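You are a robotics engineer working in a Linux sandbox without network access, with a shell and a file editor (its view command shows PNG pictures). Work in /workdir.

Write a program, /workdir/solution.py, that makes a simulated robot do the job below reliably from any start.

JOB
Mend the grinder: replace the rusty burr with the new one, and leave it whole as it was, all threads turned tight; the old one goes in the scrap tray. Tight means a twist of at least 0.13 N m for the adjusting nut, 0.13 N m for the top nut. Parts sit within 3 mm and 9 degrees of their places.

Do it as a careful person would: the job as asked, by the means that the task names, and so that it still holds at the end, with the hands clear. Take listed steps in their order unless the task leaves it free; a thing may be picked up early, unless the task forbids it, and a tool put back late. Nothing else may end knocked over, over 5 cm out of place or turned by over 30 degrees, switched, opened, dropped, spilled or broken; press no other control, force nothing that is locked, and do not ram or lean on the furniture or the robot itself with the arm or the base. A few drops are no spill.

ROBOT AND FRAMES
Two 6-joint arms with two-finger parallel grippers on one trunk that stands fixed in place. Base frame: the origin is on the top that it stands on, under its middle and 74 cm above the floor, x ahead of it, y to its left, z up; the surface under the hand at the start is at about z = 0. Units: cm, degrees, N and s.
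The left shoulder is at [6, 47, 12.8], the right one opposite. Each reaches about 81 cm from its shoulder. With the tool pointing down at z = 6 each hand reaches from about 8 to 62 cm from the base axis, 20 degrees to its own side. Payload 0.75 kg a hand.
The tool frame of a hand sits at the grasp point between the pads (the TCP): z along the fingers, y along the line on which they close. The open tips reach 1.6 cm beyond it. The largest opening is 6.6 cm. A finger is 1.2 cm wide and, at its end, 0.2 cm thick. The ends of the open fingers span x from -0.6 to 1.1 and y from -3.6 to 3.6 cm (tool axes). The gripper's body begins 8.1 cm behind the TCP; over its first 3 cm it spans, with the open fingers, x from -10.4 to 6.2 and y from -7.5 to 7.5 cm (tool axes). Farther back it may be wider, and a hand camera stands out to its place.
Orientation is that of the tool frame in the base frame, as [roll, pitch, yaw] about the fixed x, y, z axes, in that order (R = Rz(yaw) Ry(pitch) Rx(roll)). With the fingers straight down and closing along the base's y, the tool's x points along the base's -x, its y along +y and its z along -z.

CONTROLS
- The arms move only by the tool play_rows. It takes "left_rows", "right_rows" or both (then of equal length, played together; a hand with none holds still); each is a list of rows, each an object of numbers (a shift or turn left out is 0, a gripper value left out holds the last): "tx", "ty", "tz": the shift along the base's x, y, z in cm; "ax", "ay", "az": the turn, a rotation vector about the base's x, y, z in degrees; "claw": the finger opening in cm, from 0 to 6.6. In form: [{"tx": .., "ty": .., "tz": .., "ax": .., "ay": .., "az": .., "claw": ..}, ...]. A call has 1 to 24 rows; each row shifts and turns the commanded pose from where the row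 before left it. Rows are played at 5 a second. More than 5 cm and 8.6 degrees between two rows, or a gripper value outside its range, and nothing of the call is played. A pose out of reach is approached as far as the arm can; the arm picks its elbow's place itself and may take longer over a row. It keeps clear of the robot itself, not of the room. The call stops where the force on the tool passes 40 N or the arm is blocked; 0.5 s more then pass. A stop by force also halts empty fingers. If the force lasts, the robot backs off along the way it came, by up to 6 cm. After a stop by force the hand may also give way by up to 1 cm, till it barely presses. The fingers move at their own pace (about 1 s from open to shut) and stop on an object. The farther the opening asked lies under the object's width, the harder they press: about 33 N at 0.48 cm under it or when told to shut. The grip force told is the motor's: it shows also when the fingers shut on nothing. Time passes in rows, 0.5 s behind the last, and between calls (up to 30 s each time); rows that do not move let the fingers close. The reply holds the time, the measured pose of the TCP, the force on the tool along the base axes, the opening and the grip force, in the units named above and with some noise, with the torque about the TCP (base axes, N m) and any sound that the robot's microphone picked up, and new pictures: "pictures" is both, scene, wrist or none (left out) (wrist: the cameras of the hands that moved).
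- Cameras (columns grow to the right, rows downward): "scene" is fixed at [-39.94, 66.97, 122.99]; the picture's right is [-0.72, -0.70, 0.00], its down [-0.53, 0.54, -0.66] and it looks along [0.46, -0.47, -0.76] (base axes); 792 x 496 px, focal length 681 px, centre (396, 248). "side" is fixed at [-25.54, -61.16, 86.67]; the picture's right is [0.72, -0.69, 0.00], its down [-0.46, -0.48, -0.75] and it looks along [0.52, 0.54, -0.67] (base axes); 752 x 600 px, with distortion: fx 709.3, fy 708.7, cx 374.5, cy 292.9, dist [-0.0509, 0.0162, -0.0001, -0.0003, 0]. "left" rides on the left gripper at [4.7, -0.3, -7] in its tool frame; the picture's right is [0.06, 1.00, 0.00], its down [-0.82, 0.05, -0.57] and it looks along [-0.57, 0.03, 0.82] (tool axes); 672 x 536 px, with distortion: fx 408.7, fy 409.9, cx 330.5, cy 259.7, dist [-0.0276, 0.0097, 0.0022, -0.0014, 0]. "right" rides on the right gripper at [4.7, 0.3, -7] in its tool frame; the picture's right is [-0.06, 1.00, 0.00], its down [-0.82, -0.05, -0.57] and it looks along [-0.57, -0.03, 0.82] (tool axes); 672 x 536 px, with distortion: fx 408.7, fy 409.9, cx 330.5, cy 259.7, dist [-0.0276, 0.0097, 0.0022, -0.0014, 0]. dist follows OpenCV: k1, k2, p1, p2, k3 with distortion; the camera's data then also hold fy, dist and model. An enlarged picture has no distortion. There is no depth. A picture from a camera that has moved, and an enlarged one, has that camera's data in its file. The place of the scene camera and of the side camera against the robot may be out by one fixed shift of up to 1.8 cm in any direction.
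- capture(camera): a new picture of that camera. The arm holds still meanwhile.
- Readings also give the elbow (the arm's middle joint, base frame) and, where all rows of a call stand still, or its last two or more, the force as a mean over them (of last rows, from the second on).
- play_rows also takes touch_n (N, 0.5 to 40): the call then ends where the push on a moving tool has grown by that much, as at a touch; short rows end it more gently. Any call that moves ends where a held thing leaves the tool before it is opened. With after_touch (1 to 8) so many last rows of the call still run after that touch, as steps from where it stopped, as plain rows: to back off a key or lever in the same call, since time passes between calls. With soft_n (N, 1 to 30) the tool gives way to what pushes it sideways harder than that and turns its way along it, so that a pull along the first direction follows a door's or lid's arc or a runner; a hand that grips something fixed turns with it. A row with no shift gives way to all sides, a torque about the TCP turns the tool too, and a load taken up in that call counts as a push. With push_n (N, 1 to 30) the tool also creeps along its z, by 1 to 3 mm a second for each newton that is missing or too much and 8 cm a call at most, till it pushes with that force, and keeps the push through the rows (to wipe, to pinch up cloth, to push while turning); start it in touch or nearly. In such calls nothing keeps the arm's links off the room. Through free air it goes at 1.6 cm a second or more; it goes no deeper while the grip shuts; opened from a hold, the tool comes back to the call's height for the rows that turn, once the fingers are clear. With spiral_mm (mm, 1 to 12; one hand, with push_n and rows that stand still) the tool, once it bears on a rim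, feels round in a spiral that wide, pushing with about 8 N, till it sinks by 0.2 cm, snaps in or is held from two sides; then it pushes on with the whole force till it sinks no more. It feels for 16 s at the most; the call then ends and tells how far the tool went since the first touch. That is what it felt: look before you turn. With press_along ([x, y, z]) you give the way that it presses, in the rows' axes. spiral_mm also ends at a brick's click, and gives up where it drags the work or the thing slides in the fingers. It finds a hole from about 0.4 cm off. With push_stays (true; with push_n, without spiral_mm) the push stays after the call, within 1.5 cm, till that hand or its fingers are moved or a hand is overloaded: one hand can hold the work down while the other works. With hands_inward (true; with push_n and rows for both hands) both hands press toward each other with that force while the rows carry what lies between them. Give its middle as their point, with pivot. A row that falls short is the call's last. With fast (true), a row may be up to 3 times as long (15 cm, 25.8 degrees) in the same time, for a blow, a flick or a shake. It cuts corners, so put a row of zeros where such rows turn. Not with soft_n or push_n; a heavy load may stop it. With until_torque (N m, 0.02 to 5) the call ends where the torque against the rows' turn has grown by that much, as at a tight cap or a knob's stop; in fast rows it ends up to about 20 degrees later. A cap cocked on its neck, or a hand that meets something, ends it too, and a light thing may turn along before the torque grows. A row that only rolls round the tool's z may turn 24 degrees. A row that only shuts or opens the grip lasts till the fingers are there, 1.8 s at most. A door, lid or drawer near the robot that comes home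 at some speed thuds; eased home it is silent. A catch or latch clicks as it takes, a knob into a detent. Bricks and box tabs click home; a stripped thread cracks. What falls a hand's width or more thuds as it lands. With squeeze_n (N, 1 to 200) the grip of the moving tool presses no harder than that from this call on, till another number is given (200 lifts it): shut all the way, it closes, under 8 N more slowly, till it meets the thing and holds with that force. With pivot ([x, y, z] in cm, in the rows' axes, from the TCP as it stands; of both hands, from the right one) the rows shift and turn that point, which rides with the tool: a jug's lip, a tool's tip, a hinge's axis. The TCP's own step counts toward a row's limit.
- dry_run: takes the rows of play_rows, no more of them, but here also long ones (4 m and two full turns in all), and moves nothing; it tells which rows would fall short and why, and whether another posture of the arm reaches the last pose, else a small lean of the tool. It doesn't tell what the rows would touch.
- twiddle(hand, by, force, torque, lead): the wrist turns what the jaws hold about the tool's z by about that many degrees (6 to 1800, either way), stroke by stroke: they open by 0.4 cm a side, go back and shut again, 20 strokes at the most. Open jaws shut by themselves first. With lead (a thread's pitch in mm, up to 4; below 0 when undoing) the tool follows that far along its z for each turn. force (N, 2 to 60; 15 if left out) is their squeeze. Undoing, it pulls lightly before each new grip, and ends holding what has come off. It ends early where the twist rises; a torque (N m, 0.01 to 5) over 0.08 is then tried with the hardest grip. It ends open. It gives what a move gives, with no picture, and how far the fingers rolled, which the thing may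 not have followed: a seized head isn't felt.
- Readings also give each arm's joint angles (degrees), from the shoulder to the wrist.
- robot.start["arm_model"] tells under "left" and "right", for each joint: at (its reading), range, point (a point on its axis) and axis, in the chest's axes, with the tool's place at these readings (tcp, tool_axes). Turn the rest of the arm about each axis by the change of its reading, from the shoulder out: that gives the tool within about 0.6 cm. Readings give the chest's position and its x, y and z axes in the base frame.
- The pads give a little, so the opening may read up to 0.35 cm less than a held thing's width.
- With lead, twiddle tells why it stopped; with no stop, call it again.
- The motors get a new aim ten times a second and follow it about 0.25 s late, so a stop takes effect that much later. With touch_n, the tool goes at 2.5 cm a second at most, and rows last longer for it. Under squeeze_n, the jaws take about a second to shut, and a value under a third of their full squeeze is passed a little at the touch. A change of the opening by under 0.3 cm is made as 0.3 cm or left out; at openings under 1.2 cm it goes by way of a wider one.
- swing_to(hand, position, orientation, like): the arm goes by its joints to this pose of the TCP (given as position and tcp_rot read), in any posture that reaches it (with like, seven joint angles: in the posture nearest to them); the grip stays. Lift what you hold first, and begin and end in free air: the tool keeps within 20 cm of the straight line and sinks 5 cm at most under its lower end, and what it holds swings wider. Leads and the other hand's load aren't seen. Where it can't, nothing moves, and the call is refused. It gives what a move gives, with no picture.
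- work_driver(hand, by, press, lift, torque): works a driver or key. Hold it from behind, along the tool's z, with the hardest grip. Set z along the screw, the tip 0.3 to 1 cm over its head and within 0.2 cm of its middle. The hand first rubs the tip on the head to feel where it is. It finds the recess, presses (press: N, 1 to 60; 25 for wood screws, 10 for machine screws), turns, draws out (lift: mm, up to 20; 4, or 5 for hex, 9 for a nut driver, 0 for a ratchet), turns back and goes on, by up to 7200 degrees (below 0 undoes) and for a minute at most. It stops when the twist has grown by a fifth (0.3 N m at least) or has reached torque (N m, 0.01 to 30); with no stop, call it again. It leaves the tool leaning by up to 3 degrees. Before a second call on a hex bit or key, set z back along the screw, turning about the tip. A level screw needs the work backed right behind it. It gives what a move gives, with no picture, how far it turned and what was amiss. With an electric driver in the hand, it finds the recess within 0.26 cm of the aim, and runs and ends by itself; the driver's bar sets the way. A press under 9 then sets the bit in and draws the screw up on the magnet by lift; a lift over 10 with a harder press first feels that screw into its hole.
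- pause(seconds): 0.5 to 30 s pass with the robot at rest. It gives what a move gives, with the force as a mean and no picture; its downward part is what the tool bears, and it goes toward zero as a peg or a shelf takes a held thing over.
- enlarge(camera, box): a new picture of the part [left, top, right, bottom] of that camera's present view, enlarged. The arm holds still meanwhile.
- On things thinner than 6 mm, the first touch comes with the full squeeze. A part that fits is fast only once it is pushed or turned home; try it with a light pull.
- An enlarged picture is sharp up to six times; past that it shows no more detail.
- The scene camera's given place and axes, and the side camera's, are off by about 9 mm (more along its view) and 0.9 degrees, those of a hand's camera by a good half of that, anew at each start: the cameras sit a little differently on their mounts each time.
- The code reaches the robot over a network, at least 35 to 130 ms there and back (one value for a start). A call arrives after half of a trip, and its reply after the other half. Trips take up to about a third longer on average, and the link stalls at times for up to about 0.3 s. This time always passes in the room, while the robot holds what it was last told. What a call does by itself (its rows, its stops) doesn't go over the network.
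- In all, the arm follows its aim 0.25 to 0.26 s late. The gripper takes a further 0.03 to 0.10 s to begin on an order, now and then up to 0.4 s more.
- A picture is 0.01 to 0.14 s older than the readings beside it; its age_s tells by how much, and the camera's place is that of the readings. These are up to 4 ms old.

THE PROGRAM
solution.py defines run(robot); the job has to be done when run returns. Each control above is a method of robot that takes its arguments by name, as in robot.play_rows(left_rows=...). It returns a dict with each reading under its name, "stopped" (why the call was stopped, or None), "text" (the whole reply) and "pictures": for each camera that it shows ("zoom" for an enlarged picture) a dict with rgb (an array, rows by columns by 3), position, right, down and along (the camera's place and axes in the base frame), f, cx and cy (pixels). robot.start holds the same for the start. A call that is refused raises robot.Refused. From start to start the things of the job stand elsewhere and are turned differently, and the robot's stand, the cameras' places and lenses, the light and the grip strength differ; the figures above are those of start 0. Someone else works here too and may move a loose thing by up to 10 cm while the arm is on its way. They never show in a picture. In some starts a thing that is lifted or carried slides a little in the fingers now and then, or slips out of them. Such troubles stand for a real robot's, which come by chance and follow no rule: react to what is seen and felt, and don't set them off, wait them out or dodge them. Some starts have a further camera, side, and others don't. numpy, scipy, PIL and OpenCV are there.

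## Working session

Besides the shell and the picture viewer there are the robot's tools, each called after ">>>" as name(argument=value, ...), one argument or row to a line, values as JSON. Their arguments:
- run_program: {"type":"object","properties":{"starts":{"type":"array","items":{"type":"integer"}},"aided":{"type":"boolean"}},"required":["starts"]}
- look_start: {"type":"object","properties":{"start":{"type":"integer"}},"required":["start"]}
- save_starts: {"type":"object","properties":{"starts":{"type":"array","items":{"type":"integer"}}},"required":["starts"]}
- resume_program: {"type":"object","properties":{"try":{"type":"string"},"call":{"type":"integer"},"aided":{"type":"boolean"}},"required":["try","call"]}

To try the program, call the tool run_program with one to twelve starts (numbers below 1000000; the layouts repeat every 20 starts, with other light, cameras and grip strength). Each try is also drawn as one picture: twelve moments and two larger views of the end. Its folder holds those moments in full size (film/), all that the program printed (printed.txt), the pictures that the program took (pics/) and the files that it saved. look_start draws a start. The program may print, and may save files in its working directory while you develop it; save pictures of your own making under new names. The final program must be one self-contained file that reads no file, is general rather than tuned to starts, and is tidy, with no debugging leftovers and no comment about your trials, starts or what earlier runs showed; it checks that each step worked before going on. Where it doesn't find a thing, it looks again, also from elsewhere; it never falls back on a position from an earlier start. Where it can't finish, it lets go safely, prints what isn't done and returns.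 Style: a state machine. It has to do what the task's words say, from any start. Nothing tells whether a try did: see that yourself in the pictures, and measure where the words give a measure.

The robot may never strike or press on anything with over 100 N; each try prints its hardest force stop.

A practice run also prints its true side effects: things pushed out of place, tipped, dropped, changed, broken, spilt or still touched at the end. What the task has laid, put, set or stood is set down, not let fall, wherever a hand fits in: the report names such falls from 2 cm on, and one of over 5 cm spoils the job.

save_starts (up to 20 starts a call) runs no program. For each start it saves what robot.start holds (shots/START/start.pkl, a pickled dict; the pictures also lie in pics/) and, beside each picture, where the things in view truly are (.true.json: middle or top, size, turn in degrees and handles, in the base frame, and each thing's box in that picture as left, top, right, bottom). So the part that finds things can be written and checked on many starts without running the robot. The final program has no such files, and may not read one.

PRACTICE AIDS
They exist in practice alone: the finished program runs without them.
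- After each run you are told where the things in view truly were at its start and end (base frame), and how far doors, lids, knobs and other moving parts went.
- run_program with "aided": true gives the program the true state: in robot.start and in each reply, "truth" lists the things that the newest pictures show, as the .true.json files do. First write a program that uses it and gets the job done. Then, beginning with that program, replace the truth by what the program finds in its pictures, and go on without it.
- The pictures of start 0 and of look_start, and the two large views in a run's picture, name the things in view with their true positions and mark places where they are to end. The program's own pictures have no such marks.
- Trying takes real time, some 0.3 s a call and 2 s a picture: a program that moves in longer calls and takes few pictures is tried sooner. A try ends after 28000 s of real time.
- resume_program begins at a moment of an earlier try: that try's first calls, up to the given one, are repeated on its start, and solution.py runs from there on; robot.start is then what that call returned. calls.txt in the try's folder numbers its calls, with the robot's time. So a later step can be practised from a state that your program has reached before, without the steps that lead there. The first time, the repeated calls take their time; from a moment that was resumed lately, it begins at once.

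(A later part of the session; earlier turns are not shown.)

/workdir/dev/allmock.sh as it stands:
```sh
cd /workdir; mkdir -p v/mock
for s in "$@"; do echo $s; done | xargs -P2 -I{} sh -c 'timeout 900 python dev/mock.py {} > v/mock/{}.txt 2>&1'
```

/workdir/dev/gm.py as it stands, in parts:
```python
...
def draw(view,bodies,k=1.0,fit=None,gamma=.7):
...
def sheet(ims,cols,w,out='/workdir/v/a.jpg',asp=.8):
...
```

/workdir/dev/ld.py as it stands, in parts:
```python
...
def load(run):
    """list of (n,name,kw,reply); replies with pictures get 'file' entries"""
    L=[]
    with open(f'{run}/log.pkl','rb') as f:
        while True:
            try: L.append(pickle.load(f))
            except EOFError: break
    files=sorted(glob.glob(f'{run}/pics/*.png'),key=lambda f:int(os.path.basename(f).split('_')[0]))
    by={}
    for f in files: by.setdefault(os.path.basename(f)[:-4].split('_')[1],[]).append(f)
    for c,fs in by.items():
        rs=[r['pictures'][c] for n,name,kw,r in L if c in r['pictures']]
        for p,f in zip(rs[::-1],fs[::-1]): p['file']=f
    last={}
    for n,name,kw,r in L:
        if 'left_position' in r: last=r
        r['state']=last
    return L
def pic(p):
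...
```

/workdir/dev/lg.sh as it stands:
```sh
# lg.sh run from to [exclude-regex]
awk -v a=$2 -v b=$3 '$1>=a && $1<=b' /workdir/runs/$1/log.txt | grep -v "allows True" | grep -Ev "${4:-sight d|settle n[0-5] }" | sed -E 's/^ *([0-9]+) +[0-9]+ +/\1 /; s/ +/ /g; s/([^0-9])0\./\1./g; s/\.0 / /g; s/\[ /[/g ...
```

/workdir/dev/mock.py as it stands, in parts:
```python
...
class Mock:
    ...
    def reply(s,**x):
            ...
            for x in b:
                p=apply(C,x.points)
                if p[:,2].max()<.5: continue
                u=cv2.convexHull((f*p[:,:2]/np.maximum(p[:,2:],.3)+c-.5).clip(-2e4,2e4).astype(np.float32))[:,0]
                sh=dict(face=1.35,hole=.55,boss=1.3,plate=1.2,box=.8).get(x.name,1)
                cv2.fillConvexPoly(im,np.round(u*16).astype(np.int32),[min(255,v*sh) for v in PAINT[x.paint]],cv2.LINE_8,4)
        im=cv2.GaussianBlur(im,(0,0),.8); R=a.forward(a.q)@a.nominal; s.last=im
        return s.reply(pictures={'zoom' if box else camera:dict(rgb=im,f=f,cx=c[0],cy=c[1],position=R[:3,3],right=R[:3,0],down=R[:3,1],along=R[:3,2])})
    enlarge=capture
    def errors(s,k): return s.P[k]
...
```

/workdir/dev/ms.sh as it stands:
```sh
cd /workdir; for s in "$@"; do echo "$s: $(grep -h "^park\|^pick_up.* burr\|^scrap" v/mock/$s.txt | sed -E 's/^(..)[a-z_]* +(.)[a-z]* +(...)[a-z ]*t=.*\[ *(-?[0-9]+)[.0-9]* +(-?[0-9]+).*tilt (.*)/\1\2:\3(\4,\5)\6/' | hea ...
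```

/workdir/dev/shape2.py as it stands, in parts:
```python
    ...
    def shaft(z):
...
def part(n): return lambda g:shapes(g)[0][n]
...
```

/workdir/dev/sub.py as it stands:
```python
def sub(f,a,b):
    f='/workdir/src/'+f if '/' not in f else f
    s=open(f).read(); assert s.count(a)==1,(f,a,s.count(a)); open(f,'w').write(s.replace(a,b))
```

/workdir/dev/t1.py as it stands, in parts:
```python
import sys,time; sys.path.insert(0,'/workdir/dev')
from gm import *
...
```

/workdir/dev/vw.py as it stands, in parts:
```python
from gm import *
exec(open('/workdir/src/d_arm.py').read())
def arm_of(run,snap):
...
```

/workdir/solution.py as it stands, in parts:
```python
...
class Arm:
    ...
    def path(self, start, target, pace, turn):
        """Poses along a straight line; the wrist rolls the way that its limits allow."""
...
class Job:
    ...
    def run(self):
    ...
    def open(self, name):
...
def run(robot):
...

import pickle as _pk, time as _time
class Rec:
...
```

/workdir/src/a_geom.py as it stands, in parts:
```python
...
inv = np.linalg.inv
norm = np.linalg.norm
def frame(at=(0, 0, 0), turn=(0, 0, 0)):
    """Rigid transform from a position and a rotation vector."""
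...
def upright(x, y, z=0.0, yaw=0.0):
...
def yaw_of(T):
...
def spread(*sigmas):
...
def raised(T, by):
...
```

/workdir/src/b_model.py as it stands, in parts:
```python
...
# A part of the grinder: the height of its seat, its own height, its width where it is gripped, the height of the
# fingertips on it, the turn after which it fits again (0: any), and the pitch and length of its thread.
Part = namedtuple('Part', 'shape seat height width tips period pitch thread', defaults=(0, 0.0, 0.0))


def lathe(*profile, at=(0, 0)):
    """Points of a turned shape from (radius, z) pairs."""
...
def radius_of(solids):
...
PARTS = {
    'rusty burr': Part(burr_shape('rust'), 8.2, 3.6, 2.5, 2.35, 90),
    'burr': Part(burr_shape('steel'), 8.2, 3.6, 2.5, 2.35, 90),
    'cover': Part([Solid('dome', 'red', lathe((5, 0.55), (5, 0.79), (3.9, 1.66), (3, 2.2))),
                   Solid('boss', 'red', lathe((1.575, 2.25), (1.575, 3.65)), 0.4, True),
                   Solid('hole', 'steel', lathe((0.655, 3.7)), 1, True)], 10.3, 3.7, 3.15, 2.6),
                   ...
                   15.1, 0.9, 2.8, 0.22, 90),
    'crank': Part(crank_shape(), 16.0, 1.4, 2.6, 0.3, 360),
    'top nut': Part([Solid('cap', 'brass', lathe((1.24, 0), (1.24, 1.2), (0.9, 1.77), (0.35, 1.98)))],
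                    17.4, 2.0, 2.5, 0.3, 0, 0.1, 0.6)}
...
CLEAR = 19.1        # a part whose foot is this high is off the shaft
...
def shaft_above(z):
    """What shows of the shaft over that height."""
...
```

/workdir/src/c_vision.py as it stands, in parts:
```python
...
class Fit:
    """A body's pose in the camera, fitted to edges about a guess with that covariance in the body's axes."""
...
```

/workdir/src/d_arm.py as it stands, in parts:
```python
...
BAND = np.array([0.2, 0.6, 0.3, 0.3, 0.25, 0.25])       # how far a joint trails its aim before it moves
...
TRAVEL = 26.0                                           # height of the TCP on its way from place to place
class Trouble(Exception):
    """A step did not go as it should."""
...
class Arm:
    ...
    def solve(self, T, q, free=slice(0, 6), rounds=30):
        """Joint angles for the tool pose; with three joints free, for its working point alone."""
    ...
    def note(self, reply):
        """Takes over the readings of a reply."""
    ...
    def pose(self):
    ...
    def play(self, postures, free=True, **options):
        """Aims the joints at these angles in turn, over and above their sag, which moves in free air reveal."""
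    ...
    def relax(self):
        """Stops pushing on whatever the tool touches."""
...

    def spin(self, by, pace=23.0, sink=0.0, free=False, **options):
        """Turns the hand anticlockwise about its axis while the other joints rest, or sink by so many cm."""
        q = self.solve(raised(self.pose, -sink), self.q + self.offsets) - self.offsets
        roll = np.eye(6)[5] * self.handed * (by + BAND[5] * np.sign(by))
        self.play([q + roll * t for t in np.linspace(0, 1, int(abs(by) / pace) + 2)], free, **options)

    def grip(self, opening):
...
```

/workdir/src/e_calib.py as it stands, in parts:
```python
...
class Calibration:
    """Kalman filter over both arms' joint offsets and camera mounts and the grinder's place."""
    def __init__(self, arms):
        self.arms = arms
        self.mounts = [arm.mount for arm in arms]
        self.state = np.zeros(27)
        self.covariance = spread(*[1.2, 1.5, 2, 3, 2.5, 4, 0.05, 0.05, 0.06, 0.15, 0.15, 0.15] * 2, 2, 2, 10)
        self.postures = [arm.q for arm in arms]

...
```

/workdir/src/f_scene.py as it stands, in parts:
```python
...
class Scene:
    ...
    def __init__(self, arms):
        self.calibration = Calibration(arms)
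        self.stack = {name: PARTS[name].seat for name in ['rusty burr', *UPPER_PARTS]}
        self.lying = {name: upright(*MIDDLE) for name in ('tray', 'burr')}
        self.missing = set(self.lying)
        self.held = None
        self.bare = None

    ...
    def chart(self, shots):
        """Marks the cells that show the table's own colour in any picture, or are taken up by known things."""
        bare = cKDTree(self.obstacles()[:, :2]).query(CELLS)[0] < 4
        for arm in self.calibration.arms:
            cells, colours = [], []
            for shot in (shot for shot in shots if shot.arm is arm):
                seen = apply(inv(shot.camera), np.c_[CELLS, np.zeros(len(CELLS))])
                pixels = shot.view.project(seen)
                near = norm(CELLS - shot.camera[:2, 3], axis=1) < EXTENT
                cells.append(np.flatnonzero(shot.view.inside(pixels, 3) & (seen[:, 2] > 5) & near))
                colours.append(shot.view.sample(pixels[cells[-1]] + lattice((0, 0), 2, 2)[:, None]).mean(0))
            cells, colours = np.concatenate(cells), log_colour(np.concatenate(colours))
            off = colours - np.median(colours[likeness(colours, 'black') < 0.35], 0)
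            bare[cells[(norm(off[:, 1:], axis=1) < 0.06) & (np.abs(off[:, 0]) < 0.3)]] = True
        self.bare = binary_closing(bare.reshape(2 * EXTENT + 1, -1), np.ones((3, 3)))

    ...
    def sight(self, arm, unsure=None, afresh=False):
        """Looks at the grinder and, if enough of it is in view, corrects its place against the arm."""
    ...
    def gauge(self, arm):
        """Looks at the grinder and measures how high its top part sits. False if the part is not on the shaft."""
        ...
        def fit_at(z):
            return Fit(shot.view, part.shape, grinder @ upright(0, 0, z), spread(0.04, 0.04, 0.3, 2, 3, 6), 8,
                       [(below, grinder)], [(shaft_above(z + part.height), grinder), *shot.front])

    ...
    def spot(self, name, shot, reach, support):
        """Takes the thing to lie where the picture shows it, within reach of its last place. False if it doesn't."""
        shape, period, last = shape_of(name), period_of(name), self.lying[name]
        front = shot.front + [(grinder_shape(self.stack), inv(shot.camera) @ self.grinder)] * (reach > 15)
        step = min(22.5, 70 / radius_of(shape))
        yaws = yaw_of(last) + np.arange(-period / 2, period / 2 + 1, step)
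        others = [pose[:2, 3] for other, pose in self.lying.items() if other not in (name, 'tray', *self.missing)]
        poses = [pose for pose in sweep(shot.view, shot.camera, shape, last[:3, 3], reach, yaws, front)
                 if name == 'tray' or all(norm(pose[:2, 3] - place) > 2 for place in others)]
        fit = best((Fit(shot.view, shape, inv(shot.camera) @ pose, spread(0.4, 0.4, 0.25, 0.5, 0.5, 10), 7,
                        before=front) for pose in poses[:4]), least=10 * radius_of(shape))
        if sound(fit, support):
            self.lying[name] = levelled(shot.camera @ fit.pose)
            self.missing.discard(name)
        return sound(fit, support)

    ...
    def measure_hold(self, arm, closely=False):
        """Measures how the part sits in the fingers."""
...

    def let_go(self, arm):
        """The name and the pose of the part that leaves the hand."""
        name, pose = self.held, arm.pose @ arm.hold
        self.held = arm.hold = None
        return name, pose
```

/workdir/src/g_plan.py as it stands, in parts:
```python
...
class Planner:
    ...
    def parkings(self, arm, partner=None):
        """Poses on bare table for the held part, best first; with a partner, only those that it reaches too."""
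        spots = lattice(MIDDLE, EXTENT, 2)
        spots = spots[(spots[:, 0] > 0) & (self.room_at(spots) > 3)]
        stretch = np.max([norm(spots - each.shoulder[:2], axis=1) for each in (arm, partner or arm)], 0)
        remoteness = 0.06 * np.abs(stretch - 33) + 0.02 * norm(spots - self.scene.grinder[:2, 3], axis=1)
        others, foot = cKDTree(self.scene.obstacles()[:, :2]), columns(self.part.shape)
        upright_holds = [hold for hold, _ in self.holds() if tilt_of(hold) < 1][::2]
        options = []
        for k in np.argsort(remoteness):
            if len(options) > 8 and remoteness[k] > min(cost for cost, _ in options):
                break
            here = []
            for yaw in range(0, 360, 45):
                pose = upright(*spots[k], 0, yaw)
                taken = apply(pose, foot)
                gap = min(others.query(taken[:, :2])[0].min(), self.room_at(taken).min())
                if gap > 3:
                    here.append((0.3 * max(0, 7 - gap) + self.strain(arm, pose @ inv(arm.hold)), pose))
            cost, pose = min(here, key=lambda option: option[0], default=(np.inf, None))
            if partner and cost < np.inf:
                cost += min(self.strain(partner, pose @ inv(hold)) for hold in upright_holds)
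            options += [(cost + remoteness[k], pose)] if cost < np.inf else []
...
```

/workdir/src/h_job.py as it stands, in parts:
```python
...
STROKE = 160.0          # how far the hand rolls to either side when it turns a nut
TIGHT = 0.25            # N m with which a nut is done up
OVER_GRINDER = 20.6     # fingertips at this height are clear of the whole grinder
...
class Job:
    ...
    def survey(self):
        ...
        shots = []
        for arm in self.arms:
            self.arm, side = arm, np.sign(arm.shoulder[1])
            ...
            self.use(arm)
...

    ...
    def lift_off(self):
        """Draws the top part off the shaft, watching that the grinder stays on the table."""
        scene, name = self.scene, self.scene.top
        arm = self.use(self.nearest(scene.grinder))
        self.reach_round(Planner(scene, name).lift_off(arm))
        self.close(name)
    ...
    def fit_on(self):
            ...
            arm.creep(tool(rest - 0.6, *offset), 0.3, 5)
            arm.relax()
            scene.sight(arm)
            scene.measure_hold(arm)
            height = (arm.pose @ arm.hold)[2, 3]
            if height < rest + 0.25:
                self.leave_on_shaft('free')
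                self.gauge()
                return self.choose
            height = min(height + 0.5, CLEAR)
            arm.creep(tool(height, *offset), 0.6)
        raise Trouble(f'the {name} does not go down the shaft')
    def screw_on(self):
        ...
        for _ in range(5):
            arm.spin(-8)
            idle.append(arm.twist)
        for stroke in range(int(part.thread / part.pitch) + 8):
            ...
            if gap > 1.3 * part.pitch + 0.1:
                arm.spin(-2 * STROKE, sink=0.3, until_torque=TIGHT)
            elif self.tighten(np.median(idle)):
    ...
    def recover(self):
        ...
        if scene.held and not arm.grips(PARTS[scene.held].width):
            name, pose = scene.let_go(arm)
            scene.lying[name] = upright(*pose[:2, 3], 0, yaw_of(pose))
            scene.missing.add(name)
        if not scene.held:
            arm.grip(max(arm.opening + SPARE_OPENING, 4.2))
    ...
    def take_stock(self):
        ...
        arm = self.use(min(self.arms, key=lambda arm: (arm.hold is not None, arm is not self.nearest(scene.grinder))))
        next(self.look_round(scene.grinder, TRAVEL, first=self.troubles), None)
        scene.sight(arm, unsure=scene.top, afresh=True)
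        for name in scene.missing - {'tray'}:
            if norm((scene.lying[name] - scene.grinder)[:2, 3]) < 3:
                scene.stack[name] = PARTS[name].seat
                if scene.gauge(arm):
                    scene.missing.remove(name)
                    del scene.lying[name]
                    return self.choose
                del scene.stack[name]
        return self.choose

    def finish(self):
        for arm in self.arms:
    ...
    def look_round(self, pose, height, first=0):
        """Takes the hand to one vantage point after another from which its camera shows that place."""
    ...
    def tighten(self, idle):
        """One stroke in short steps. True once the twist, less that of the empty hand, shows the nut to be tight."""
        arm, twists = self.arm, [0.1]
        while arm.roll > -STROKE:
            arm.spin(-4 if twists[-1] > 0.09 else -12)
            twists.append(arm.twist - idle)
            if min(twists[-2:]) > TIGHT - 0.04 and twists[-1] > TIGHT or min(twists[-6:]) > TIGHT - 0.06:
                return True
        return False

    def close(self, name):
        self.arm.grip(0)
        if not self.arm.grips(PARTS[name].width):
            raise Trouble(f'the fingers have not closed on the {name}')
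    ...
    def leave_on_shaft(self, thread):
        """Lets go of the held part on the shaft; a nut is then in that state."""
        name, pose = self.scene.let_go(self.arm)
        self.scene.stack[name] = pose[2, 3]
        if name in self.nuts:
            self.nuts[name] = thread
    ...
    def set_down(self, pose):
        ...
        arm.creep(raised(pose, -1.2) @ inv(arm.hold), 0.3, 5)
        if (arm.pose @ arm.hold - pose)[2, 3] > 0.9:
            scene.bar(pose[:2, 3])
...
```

```bash
cd /workdir
cat > dev/rp.py <<'E'
"""offline replay of a traced run: ns,job = replay(run, upto, hooks)"""
import sys,os,io,contextlib; sys.path.insert(0,'/workdir/dev')
from ld import *
class Stop(BaseException): pass
def replay(run,upto,patch=None):
    L=load('/workdir/runs/'+run); src=open(f'/workdir/runs/{run}/solution.py').read(); ns={}
    exec(src[:src.index('import pickle as _pk')],ns)
    def full(r): return {**r,'pictures':{c:pic(p) for c,p in r['pictures'].items() if 'file' in p}}
    class R:
        class Refused(Exception): pass
        n=0; start=full(L[0][3]); log=L
        def __getattr__(s,name):
            def f(**k):
                if s.n>=upto or s.n+1>=len(L): raise Stop
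                s.n+=1; assert L[s.n][1]==name,(s.n,name,L[s.n][1]); return full(L[s.n][3])
            return f
    job=ns['Job'](R())
    if patch: patch(ns,job)
    with contextlib.suppress(Stop): job.run()
    return ns,job
E
python - <<'E'
import sys; sys.path.insert(0,'dev')
from ld import *
def dump(run,a,b,step=1):
    L=load('runs/'+run); print(run)
    for n,name,kw,r in L[a:b:step]:
        if name=='play_rows': print(n,'p',np.array(r['left_position']),'q6 %.1f'%r['left_joint angles'][6],'F',np.array(r['left_wrist_force']),'M',np.array(r['left_moment']),'w',r['left_opening'])
    print({k for _,_,_,r in L for k in r if 'sound' in k or 'heard' in k}, {l[:60] for _,_,_,r in L for l in r['text'].split('\n') if 'sound' in l or 'heard' in l})
import subprocess
n=int(subprocess.getoutput("grep 'tighten True' runs/022_start3/log.txt | head -1").split()[0])
dump('022_start3',n-7,n+1)
dump('022_start2',891,920,4)
dump('022_start3',1286,1298)
E
for s in 0 3 10 13; do grep -ho '"name": "boxmill scrap"[^}]*' shots/$s/pics/*scene*.true.json | cut -c1-90; done
```

```text
022_start3
977 p [27.21 10.33 16.04] q6 -67.8 F [ 0.6 -0.3  0.3] M [ 0.15 -0.02  0.01] w 4.11
978 p [27.2  10.34 16.03] q6 -79.6 F [ 1.8 -2.2  3.5] M [0.3  0.24 0.07] w 4.11
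979 p [27.2  10.34 16.03] q6 -90.0 F [ 0.7 -1.1  0.4] M [0.11 0.08 0.29] w 4.15
980 p [27.18 10.34 16.02] q6 -92.4 F [ 1.3 -2.5  3.8] M [0.17 0.11 0.25] w 4.11
981 p [27.12 10.31 16.02] q6 -95.5 F [-2.3  1.6  1.8] M [0.02 0.04 0.13] w 4.08
982 p [27.04 10.29 16.02] q6 -99.2 F [-2.1  2.   1.7] M [-0.02  0.03  0.02] w 4.05
983 p [27.08 10.35 16.01] q6 -107.6 F [-0.2 -0.6  0.9] M [0.18 0.12 0.53] w 4.05
984 p [27.09 10.35 16.01] q6 -107.9 F [ 1.2 -4.1  3. ] M [0.32 0.07 0.62] w 4.01
set() set()
022_start2
891 p [31.03 10.76 15.95] q6 160.3 F [ 1.5 -3.2  0.6] M [ 0.1   0.08 -0.06] w 4.11
895 p [31.12 10.77 15.93] q6 120.5 F [ 3.5 -5.   0.6] M [0.28 0.16 0.03] w 4.11
899 p [31.19 10.76 15.95] q6 71.9 F [ 0.3 -2.   0. ] M [0.28 0.07 0.05] w 4.11
903 p [31.27 10.97 16.07] q6 23.0 F [-0.2 -0.3  0. ] M [ 0.14 -0.36  0.04] w 4.11
907 p [31.13 11.47 16.27] q6 -26.0 F [ -3.6   1.3 -10.7] M [-0.07 -0.41  0.02] w 4.11
911 p [30.47 11.71 16.2 ] q6 -73.5 F [ 1.7 -4.  -1.6] M [0.07 0.06 0.05] w 4.06
915 p [30.29 11.76 16.34] q6 -119.3 F [-0.6 -2.2 -3. ] M [ 0.06 -0.01  0.04] w 4.03
919 p [30.25 11.8  16.38] q6 -164.1 F [-0.4 -0.8 -1.1] M [ 0.18 -0.24  0.03] w 4.03
set() set()
022_start3
1286 p [27.34 10.39 19.58] q6 -104.3 F [ 0.6 -1.5 -0.5] M [-0.03 -0.05  0.09] w 2.41
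1287 p [27.34 10.38 19.58] q6 -114.9 F [ 0.6 -2.4  0.2] M [-0.01  0.    0.23] w 2.41
1288 p [27.34 10.37 19.58] q6 -117.2 F [ 0.3 -0.7  4.8] M [0.02 0.07 0.26] w 2.41
1289 p [27.37 10.37 19.58] q6 -119.5 F [ 0.3 -2.6  3.6] M [0.07 0.07 0.26] w 2.41
1290 p [27.44 10.37 19.6 ] q6 -121.7 F [ 1.1 -2.1  4.2] M [0.08 0.12 0.26] w 2.41
1291 p [27.49 10.37 19.6 ] q6 -124.3 F [ 1.7 -1.5  3.9] M [0.06 0.09 0.24] w 2.41
1292 p [27.52 10.37 19.59] q6 -127.3 F [ 0.6 -2.4  4.8] M [0.03 0.13 0.11] w 2.41
1293 p [27.59 10.33 19.6 ] q6 -130.4 F [ 0.5 -1.5  2.8] M [0.05 0.13 0.12] w 2.38
1294 p [27.65 10.3  19.59] q6 -134.0 F [ 0.2 -2.6  2.4] M [0.06 0.09 0.06] w 2.38
1295 p [27.85 10.17 19.61] q6 -146.0 F [ 2.8 -6.2  0.5] M [0.07 0.09 0.04] w 2.31
1296 p [27.97  9.96 19.63] q6 -157.3 F [ 2.7 -7.9 -0.3] M [ 0.15 -0.01  0.1 ] w 2.14
1297 p [27.97  9.78 19.62] q6 -166.9 F [ 1.5 -6.3  4.3] M [ 0.09 -0.02  0.44] w 2.07
set() set()
"name": "boxmill scrap", "top": [14.9, -13.3, 0.4], "size": [10.4, 10.4], "yaw": -94.0
"name": "boxmill scrap", "top": [30.6, -9.0, 0.4], "size": [10.4, 10.4], "yaw": -120.0
"name": "boxmill scrap", "top": [22.3, -23.0, 0.4], "size": [10.4, 10.4], "yaw": 65.0
"name": "boxmill scrap", "top": [29.1, -27.0, 0.4], "size": [10.4, 10.4], "yaw": -88.0
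```

```bash
cd /workdir && cat > dev/t7.py <<'E'
from rp import *
import gm
from gm import draw,sheet
def crop(im,c,h): 
    c=np.clip(np.array(c).astype(int),h,np.array(im.shape[1::-1])-h); return im[c[1]-h:c[1]+h,c[0]-h:c[0]+h]
ims=[]
def patch(ns,job):
    b=ns['best']; ns['F']=[]
    def best(f,least=8):
        r=b(f,least); ns['F'].append((job.robot.n,r)); return r
    ns['best']=best
    t=job.scene.__class__.take; ns['H']={}
    def take(s,arm,name,pose): t(s,arm,name,pose); ns['H'][name]=arm.hold.copy()
    job.scene.__class__.take=take
ns,job=replay('022_start3',1190,patch)
F=ns['F']; A=job.arms[0]
print([(n,round(f.support,2)) for n,f in F if f and n>1120])
for n,f in F:
    if n==1131: ims.append(draw(f.view,None,1,f))
ims=ims[-2:]
z=[f for n,f in F if f and f.view.f>600][-1]
ims.append(draw(z.view,[(ns['PARTS']['top nut'].shape,np.linalg.inv(A.mount)@ns['H']['top nut'])],1,z))
f=[f for n,f in F if f and f.outline.solids[0][1].name=='tray'][-1]
ims.append(crop(draw(f.view,None,3,f),f.outline.pixels.mean(0)*3,330))
sheet(ims,2,672)
E
cd dev && time python t7.py
```

```text
Trouble: the left arm did not get through (stopped in row 7 (left hand): the held thing left the tool; the commanded pose is now the measured one).
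Trouble: the fingers do not get round the collar.
Trouble: the crank is not to be seen on the shaft.
[(1127, 0.63), (1127, 0.63), (1128, 0.81), (1131, 0.64), (1131, 0.71), (1131, 0.45), (1131, 0.45), (1144, 0.9), (1144, 0.9), (1145, 0.94), (1145, 0.94), (1145, 0.79), (1150, 0.9), (1156, 0.79), (1162, 0.79), (1166, 0.85), (1166, 0.85), (1167, 0.72), (1167, 0.85), (1170, 0.79), (1170, 0.79), (1171, 0.85), (1172, 0.73), (1181, 0.76), (1181, 0.76), (1182, 0.79), (1184, 0.8), (1184, 0.8), (1185, 0.83), (1186, 0.75)]
real	5m3.490s
user	4m53.961s
sys	0m2.805s
```

View /workdir/v/a.jpg

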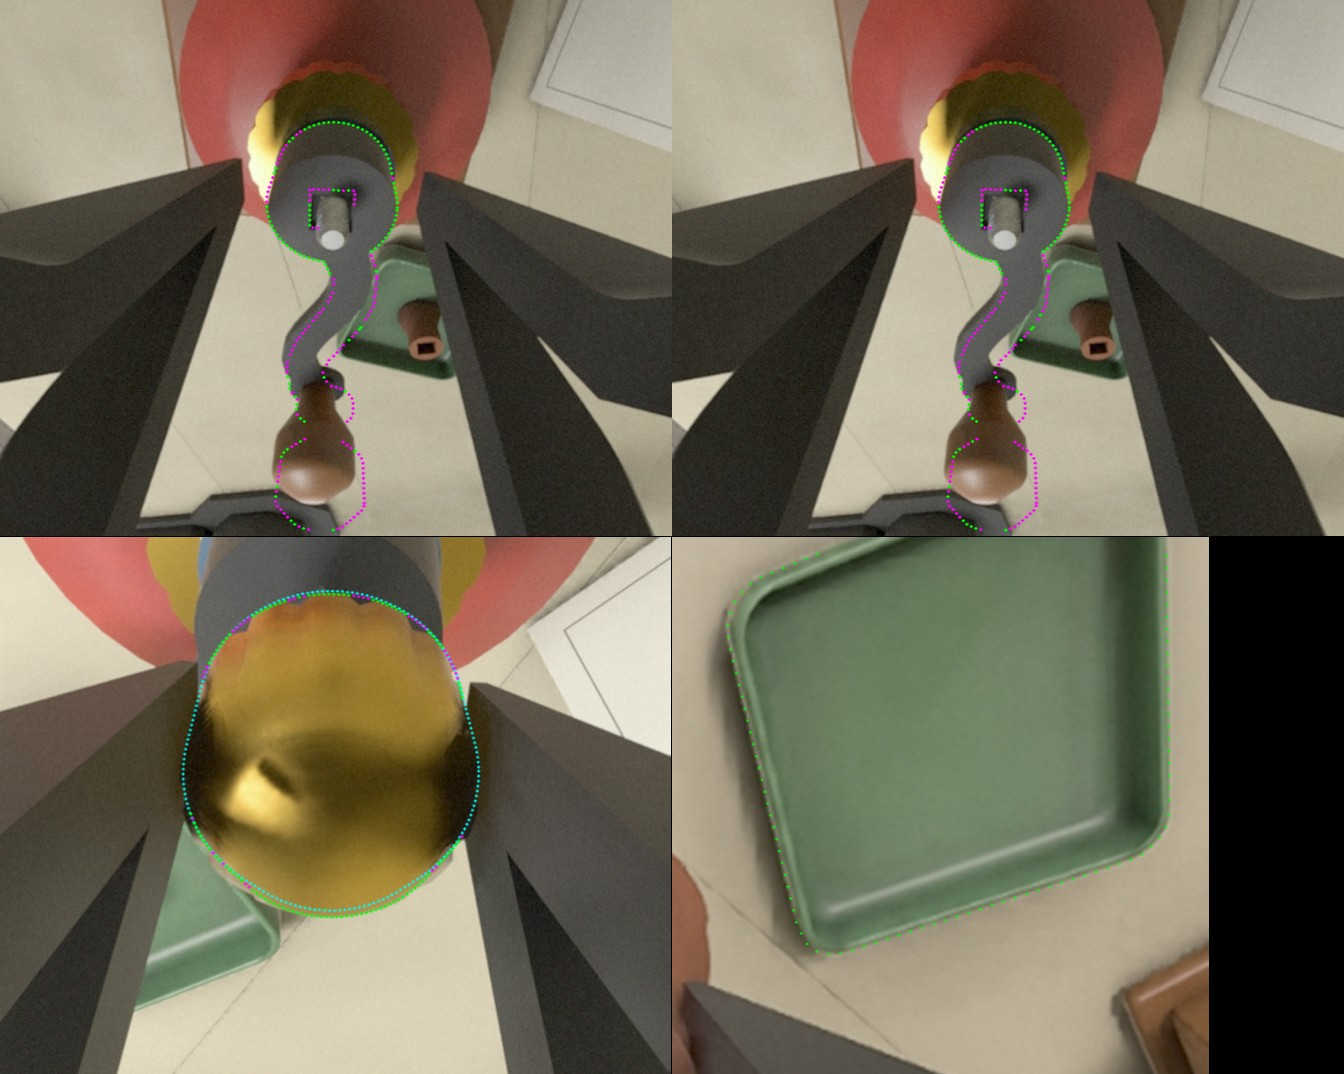

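```bash
cd /workdir && for r in 3 2; do awk '/== fit_on/{f=1; printf "%s:", $5} /-- fit_on/{f=0} f&&/creep False/{printf " %s", $6} END{print ""}' runs/022_start$r/log.txt; done
sed -i '2i import os; os.environ["OMP_NUM_THREADS"]=os.environ["OPENBLAS_NUM_THREADS"]="1"' dev/rp.py
python - <<'E'
import sys; sys.path.insert(0,'dev')
from sub import sub
f='b_model.py'
sub(f,"lathe((1.24, 0), (1.24, 1.2), (0.9, 1.77), (0.35, 1.98))","lathe((1.25, 0), (1.25, 1.28), (0.98, 1.76), (0.45, 1.99))")
sub(f,"""# fingertips on it, the turn after which it fits again (0: any), and the pitch and length of its thread.
Part = namedtuple('Part', 'shape seat height width tips period pitch thread', defaults=(0, 0.0, 0.0))
""","""# fingertips on it, the turn after which it fits again (0: any), the pitch and length of its thread, and how far
# it tips over when it is loose on the shaft.
Part = namedtuple('Part', 'shape seat height width tips period pitch thread droop', defaults=(0, 0.0, 0.0, 0.0))
""")
sub(f,"16.0, 1.4, 2.6, 0.3, 360)","16.0, 1.4, 2.6, 0.3, 360, droop=5.5)")
f='f_scene.py'
sub(f,"""            return Fit(shot.view, part.shape, grinder @ upright(0, 0, z), spread(0.04, 0.04, 0.3, 2, 3, 6), 8,
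                       [(below, grinder)], [(shaft_above(z + part.height), grinder), *shot.front])""",
"""            return Fit(shot.view, part.shape, grinder @ frame((0, 0, z), (0, part.droop, 0)),
                       spread(0.05, 0.05, 0.3, 2, 3, 6), 8 + part.droop,
                       [(below, grinder)], [(shaft_above(z + part.height), grinder), *shot.front])""")
sub(f,"least=10 * radius_of(shape))","least=min(10 * radius_of(shape), 45))")
f='d_arm.py'
sub(f,'''    def spin(self, by, pace=23.0, sink=0.0, free=False, **options):
        """Turns the hand anticlockwise about its axis while the other joints rest, or sink by so many cm."""
        q = self.solve(raised(self.pose, -sink), self.q + self.offsets) - self.offsets
        roll = np.eye(6)[5] * self.handed * (by + BAND[5] * np.sign(by))
        self.play([q + roll * t for t in np.linspace(0, 1, int(abs(by) / pace) + 2)], free, **options)
''','''    def spin(self, by, sink=0.0, **options):
        """Turns the hand anticlockwise about its axis while the other joints rest, or sink by so many cm."""
        q = self.solve(raised(self.pose, -sink), self.q + self.offsets) - self.offsets
        roll = np.eye(6)[5] * self.handed * (by + BAND[5] * np.sign(by))
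        self.play([q + roll * t for t in np.linspace(0, 1, int(abs(by) / 23) + 2)], free=False, **options)

    def spin_on(self, by):
        """Turns the hand a little farther and leaves the aim of the other joints as it is."""
        self.play([self.aim - self.sag + np.eye(6)[5] * self.handed * by], free=False)

    def steady_twist(self):
        """The mean of several readings of the twist."""
        twists = [self.twist]
        for _ in range(3):
            self.note(self.robot.pause(seconds=0.5))
            twists.append(self.twist)
        return np.mean(twists)
''')
f='g_plan.py'
sub(f,"""        others, foot =""","""        if not partner:
            remoteness += 1.5 * np.all([norm(spots - each.shoulder[:2], axis=1) < 60 for each in self.scene.arms], 0)
        others, foot =""")
sub(f,'''        """Poses on bare table for the held part, best first; with a partner, only those that it reaches too."""''',
'''        """Poses on bare table for the held part, best first. Those that both arms reach are kept for handing over."""''')
f='f_scene.py'
sub(f,"""        self.calibration = Calibration(arms)
""","""        self.arms = arms
        self.calibration = Calibration(arms)
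""")
sub(f,"for arm in self.calibration.arms:","for arm in self.arms:")
f='h_job.py'
sub(f,"TIGHT = 0.25            # N m with which a nut is done up","TIGHT = 0.195           # N m with which a nut is done up: well over what is asked, and under what the pads bear")
sub(f,"""            arm.relax()
            scene.sight(arm)
            scene.measure_hold(arm)
            height = (arm.pose @ arm.hold)[2, 3]
            if height < rest + 0.25:
                self.leave_on_shaft('free')
                self.gauge()
                return self.choose
            height = min(height + 0.5, CLEAR)
""","""            height = (arm.pose @ arm.hold)[2, 3]
            if height < rest + 0.35:
                self.leave_on_shaft('free')
                self.gauge()
                return self.choose
            height = min(height + 0.8, CLEAR)
""")
sub(f,"""            arm.spin(-8)
            idle""","""            arm.spin_on(-8)
            idle""")
sub(f,"until_torque=TIGHT)","until_torque=0.3)")
sub(f,"""        arm, twists = self.arm, [0.1]
        while arm.roll > -STROKE:
            arm.spin(-4 if twists[-1] > 0.09 else -12)
            twists.append(arm.twist - idle)
            if min(twists[-2:]) > TIGHT - 0.04 and twists[-1] > TIGHT or min(twists[-6:]) > TIGHT - 0.06:
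                return True
        return False
""","""        arm, twists = self.arm, [0.1]
        arm.relax()
        while arm.roll > -STROKE:
            arm.spin_on(-3 if twists[-1] > 0.08 else -8)
            twists.append((arm.steady_twist() if arm.twist - idle > 0.12 else arm.twist) - idle)
            if twists[-1] > TIGHT or min(twists[-5:]) > TIGHT - 0.035:
                return True
            if twists[-1] < max(twists) - 0.05 > 0.1:
                break
        return False
""")
sub(f,"""        next(self.look_round(scene.grinder, TRAVEL, first=self.troubles), None)
        scene.sight(arm, unsure=scene.top, afresh=True)
        for name in scene.missing - {'tray'}:
            if norm((scene.lying[name] - scene.grinder)[:2, 3]) < 3:
                scene.stack[name] = PARTS[name].seat
                if scene.gauge(arm):
                    scene.missing.remove(name)
                    del scene.lying[name]
                    return self.choose
                del scene.stack[name]
        return self.choose
""","""        for name in scene.missing - {'tray'}:
            if norm((scene.lying[name] - scene.grinder)[:2, 3]) < 3:
                scene.put_on(name, PARTS[name].seat + PARTS[name].thread)
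        for _ in self.look_round(scene.grinder, TRAVEL, first=self.troubles):
            scene.sight(arm, unsure=scene.top, afresh=True)
            if not scene.top or scene.gauge(arm):
                return self.choose
        if scene.top:
            scene.lose(scene.top, scene.grinder)
        return self.choose
""")
sub(f,"""            name, pose = scene.let_go(arm)
            scene.lying[name] = upright(*pose[:2, 3], 0, yaw_of(pose))
            scene.missing.add(name)
""","""            scene.lose(*scene.let_go(arm))
""")
sub(f,"""            del scene.stack[name]
            scene.lying[name] = scene.grinder
            scene.missing.add(name)
            raise""","""            raise""")
sub(f,"""        scene, name = self.scene, self.scene.top
        if not scene.gauge(self.arm):
            raise Trouble(f'the {name} is not""","""        if not self.scene.gauge(self.arm):
            raise Trouble(f'the {self.scene.top} is not""")
sub(f,"        self.scene.stack[name] = pose[2, 3]\n","        self.scene.put_on(name, pose[2, 3])\n")
sub(f,"[2, 3] > 0.9:","[2, 3] > 0.65:")
f='f_scene.py'
sub(f,'''    def let_go(self, arm):''','''    def put_on(self, name, z):
        self.stack[name] = z
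        self.lying.pop(name, None)
        self.missing.discard(name)

    def lose(self, name, pose):
        """The part has to be looked for, below that pose first."""
        self.stack.pop(name, None)
        self.lying[name] = upright(*pose[:2, 3], 0, yaw_of(pose))
        self.missing.add(name)

    def let_go(self, arm):''')
s=open('dev/mock.py').read().replace("    enlarge=capture","    def pause(s,seconds): s.t+=seconds; return s.reply()\n    enlarge=capture").replace("turn<-8","turn<-2"); open('dev/mock.py','w').write(s)
E
bash dev/allmock.sh 0 13 7 9; bash dev/ms.sh 0 13 7 9; tail -qn1 v/mock/{0,13,7,9}.txt
```

```text
burr: 8.35cover: 10.27adjusting: 15.14collar: 15.13crank: 16.03top: 18.62 17.93
burr:cover: 10.35adjusting: 15.11collar: 17.26 17.32 15.17crank: 18.62 16.01top: 18.78 17.84
0: pal:top(2,17)0 pal:cra(10,23)0 pal:col(2,25)0 pal:adj(16,31)0 pal:cov(28,-5)0 pal:rus(30,3)0 pir:rus(30,3)0 scr:rus(14,-13)0 pil:bur(11,-3)0 
   !! leaflet 1 [30.4   3.84  5.24] t=480
   !! leaflet 0 [30.44  3.77  4.13] t=485
13: par:top(28,-11)0 par:cra(1,-25)0 par:col(14,-27)0 par:adj(44,-27)0 par:cov(30,2)0 scr:rus(29,-27)0 pir:bur(39,-13)0 
7: pal:top(8,13)0 pal:cra(22,17)0 pal:col(28,25)0 pal:adj(1,21)0 pal:cov(14,23)0 pal:rus(33,-2)0 pir:rus(33,-2)0 scr:rus(29,-19)0 pir:bur(17,-19)0 
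9: pal:top(2,13)0 pal:cra(22,33)0 pal:col(4,23)0 pal:adj(12,29)0 pal:cov(16,-4)0 pal:rus(26,1)0 pir:rus(26,1)0 scr:rus(24,-20)0 pil:bur(30,-7)8 
END calls 1098 pics 163 sim 1073 real 81 troubles 0 {'adjusting nut': -18, 'top nut': -18}
END calls 1065 pics 158 sim 1033 real 62 troubles 0 {'adjusting nut': -18, 'top nut': -17}
END calls 1099 pics 163 sim 1069 real 72 troubles 0 {'adjusting nut': -18, 'top nut': -17}
END calls 1098 pics 163 sim 1074 real 77 troubles 0 {'adjusting nut': -18, 'top nut': -17}
```

```bash
cd /workdir && ls && wc -l src/*.py && cat dev/build.sh
```

```text
__pycache__
dev
pics
runs
shots
solution.py
src
src_old
start0
v
   86 src/a_geom.py
  131 src/b_model.py
  240 src/c_vision.py
  304 src/d_arm.py
   63 src/e_calib.py
  258 src/f_scene.py
  103 src/g_plan.py
  438 src/h_job.py
 1623 total
#!/bin/bash
# build.sh [dev files to append]
cd /workdir
python - "$@" <<'P'
import glob,sys
parts=[open(f).read().strip('\n') for f in sorted(glob.glob('src/*.py'))]+[open(f'dev/{n}.py').read() for n in sys.argv[1:]]
open('solution.py','w').write('\n\n\n'.join(parts).rstrip('\n')+'\n')
P
python -m py_compile solution.py
```

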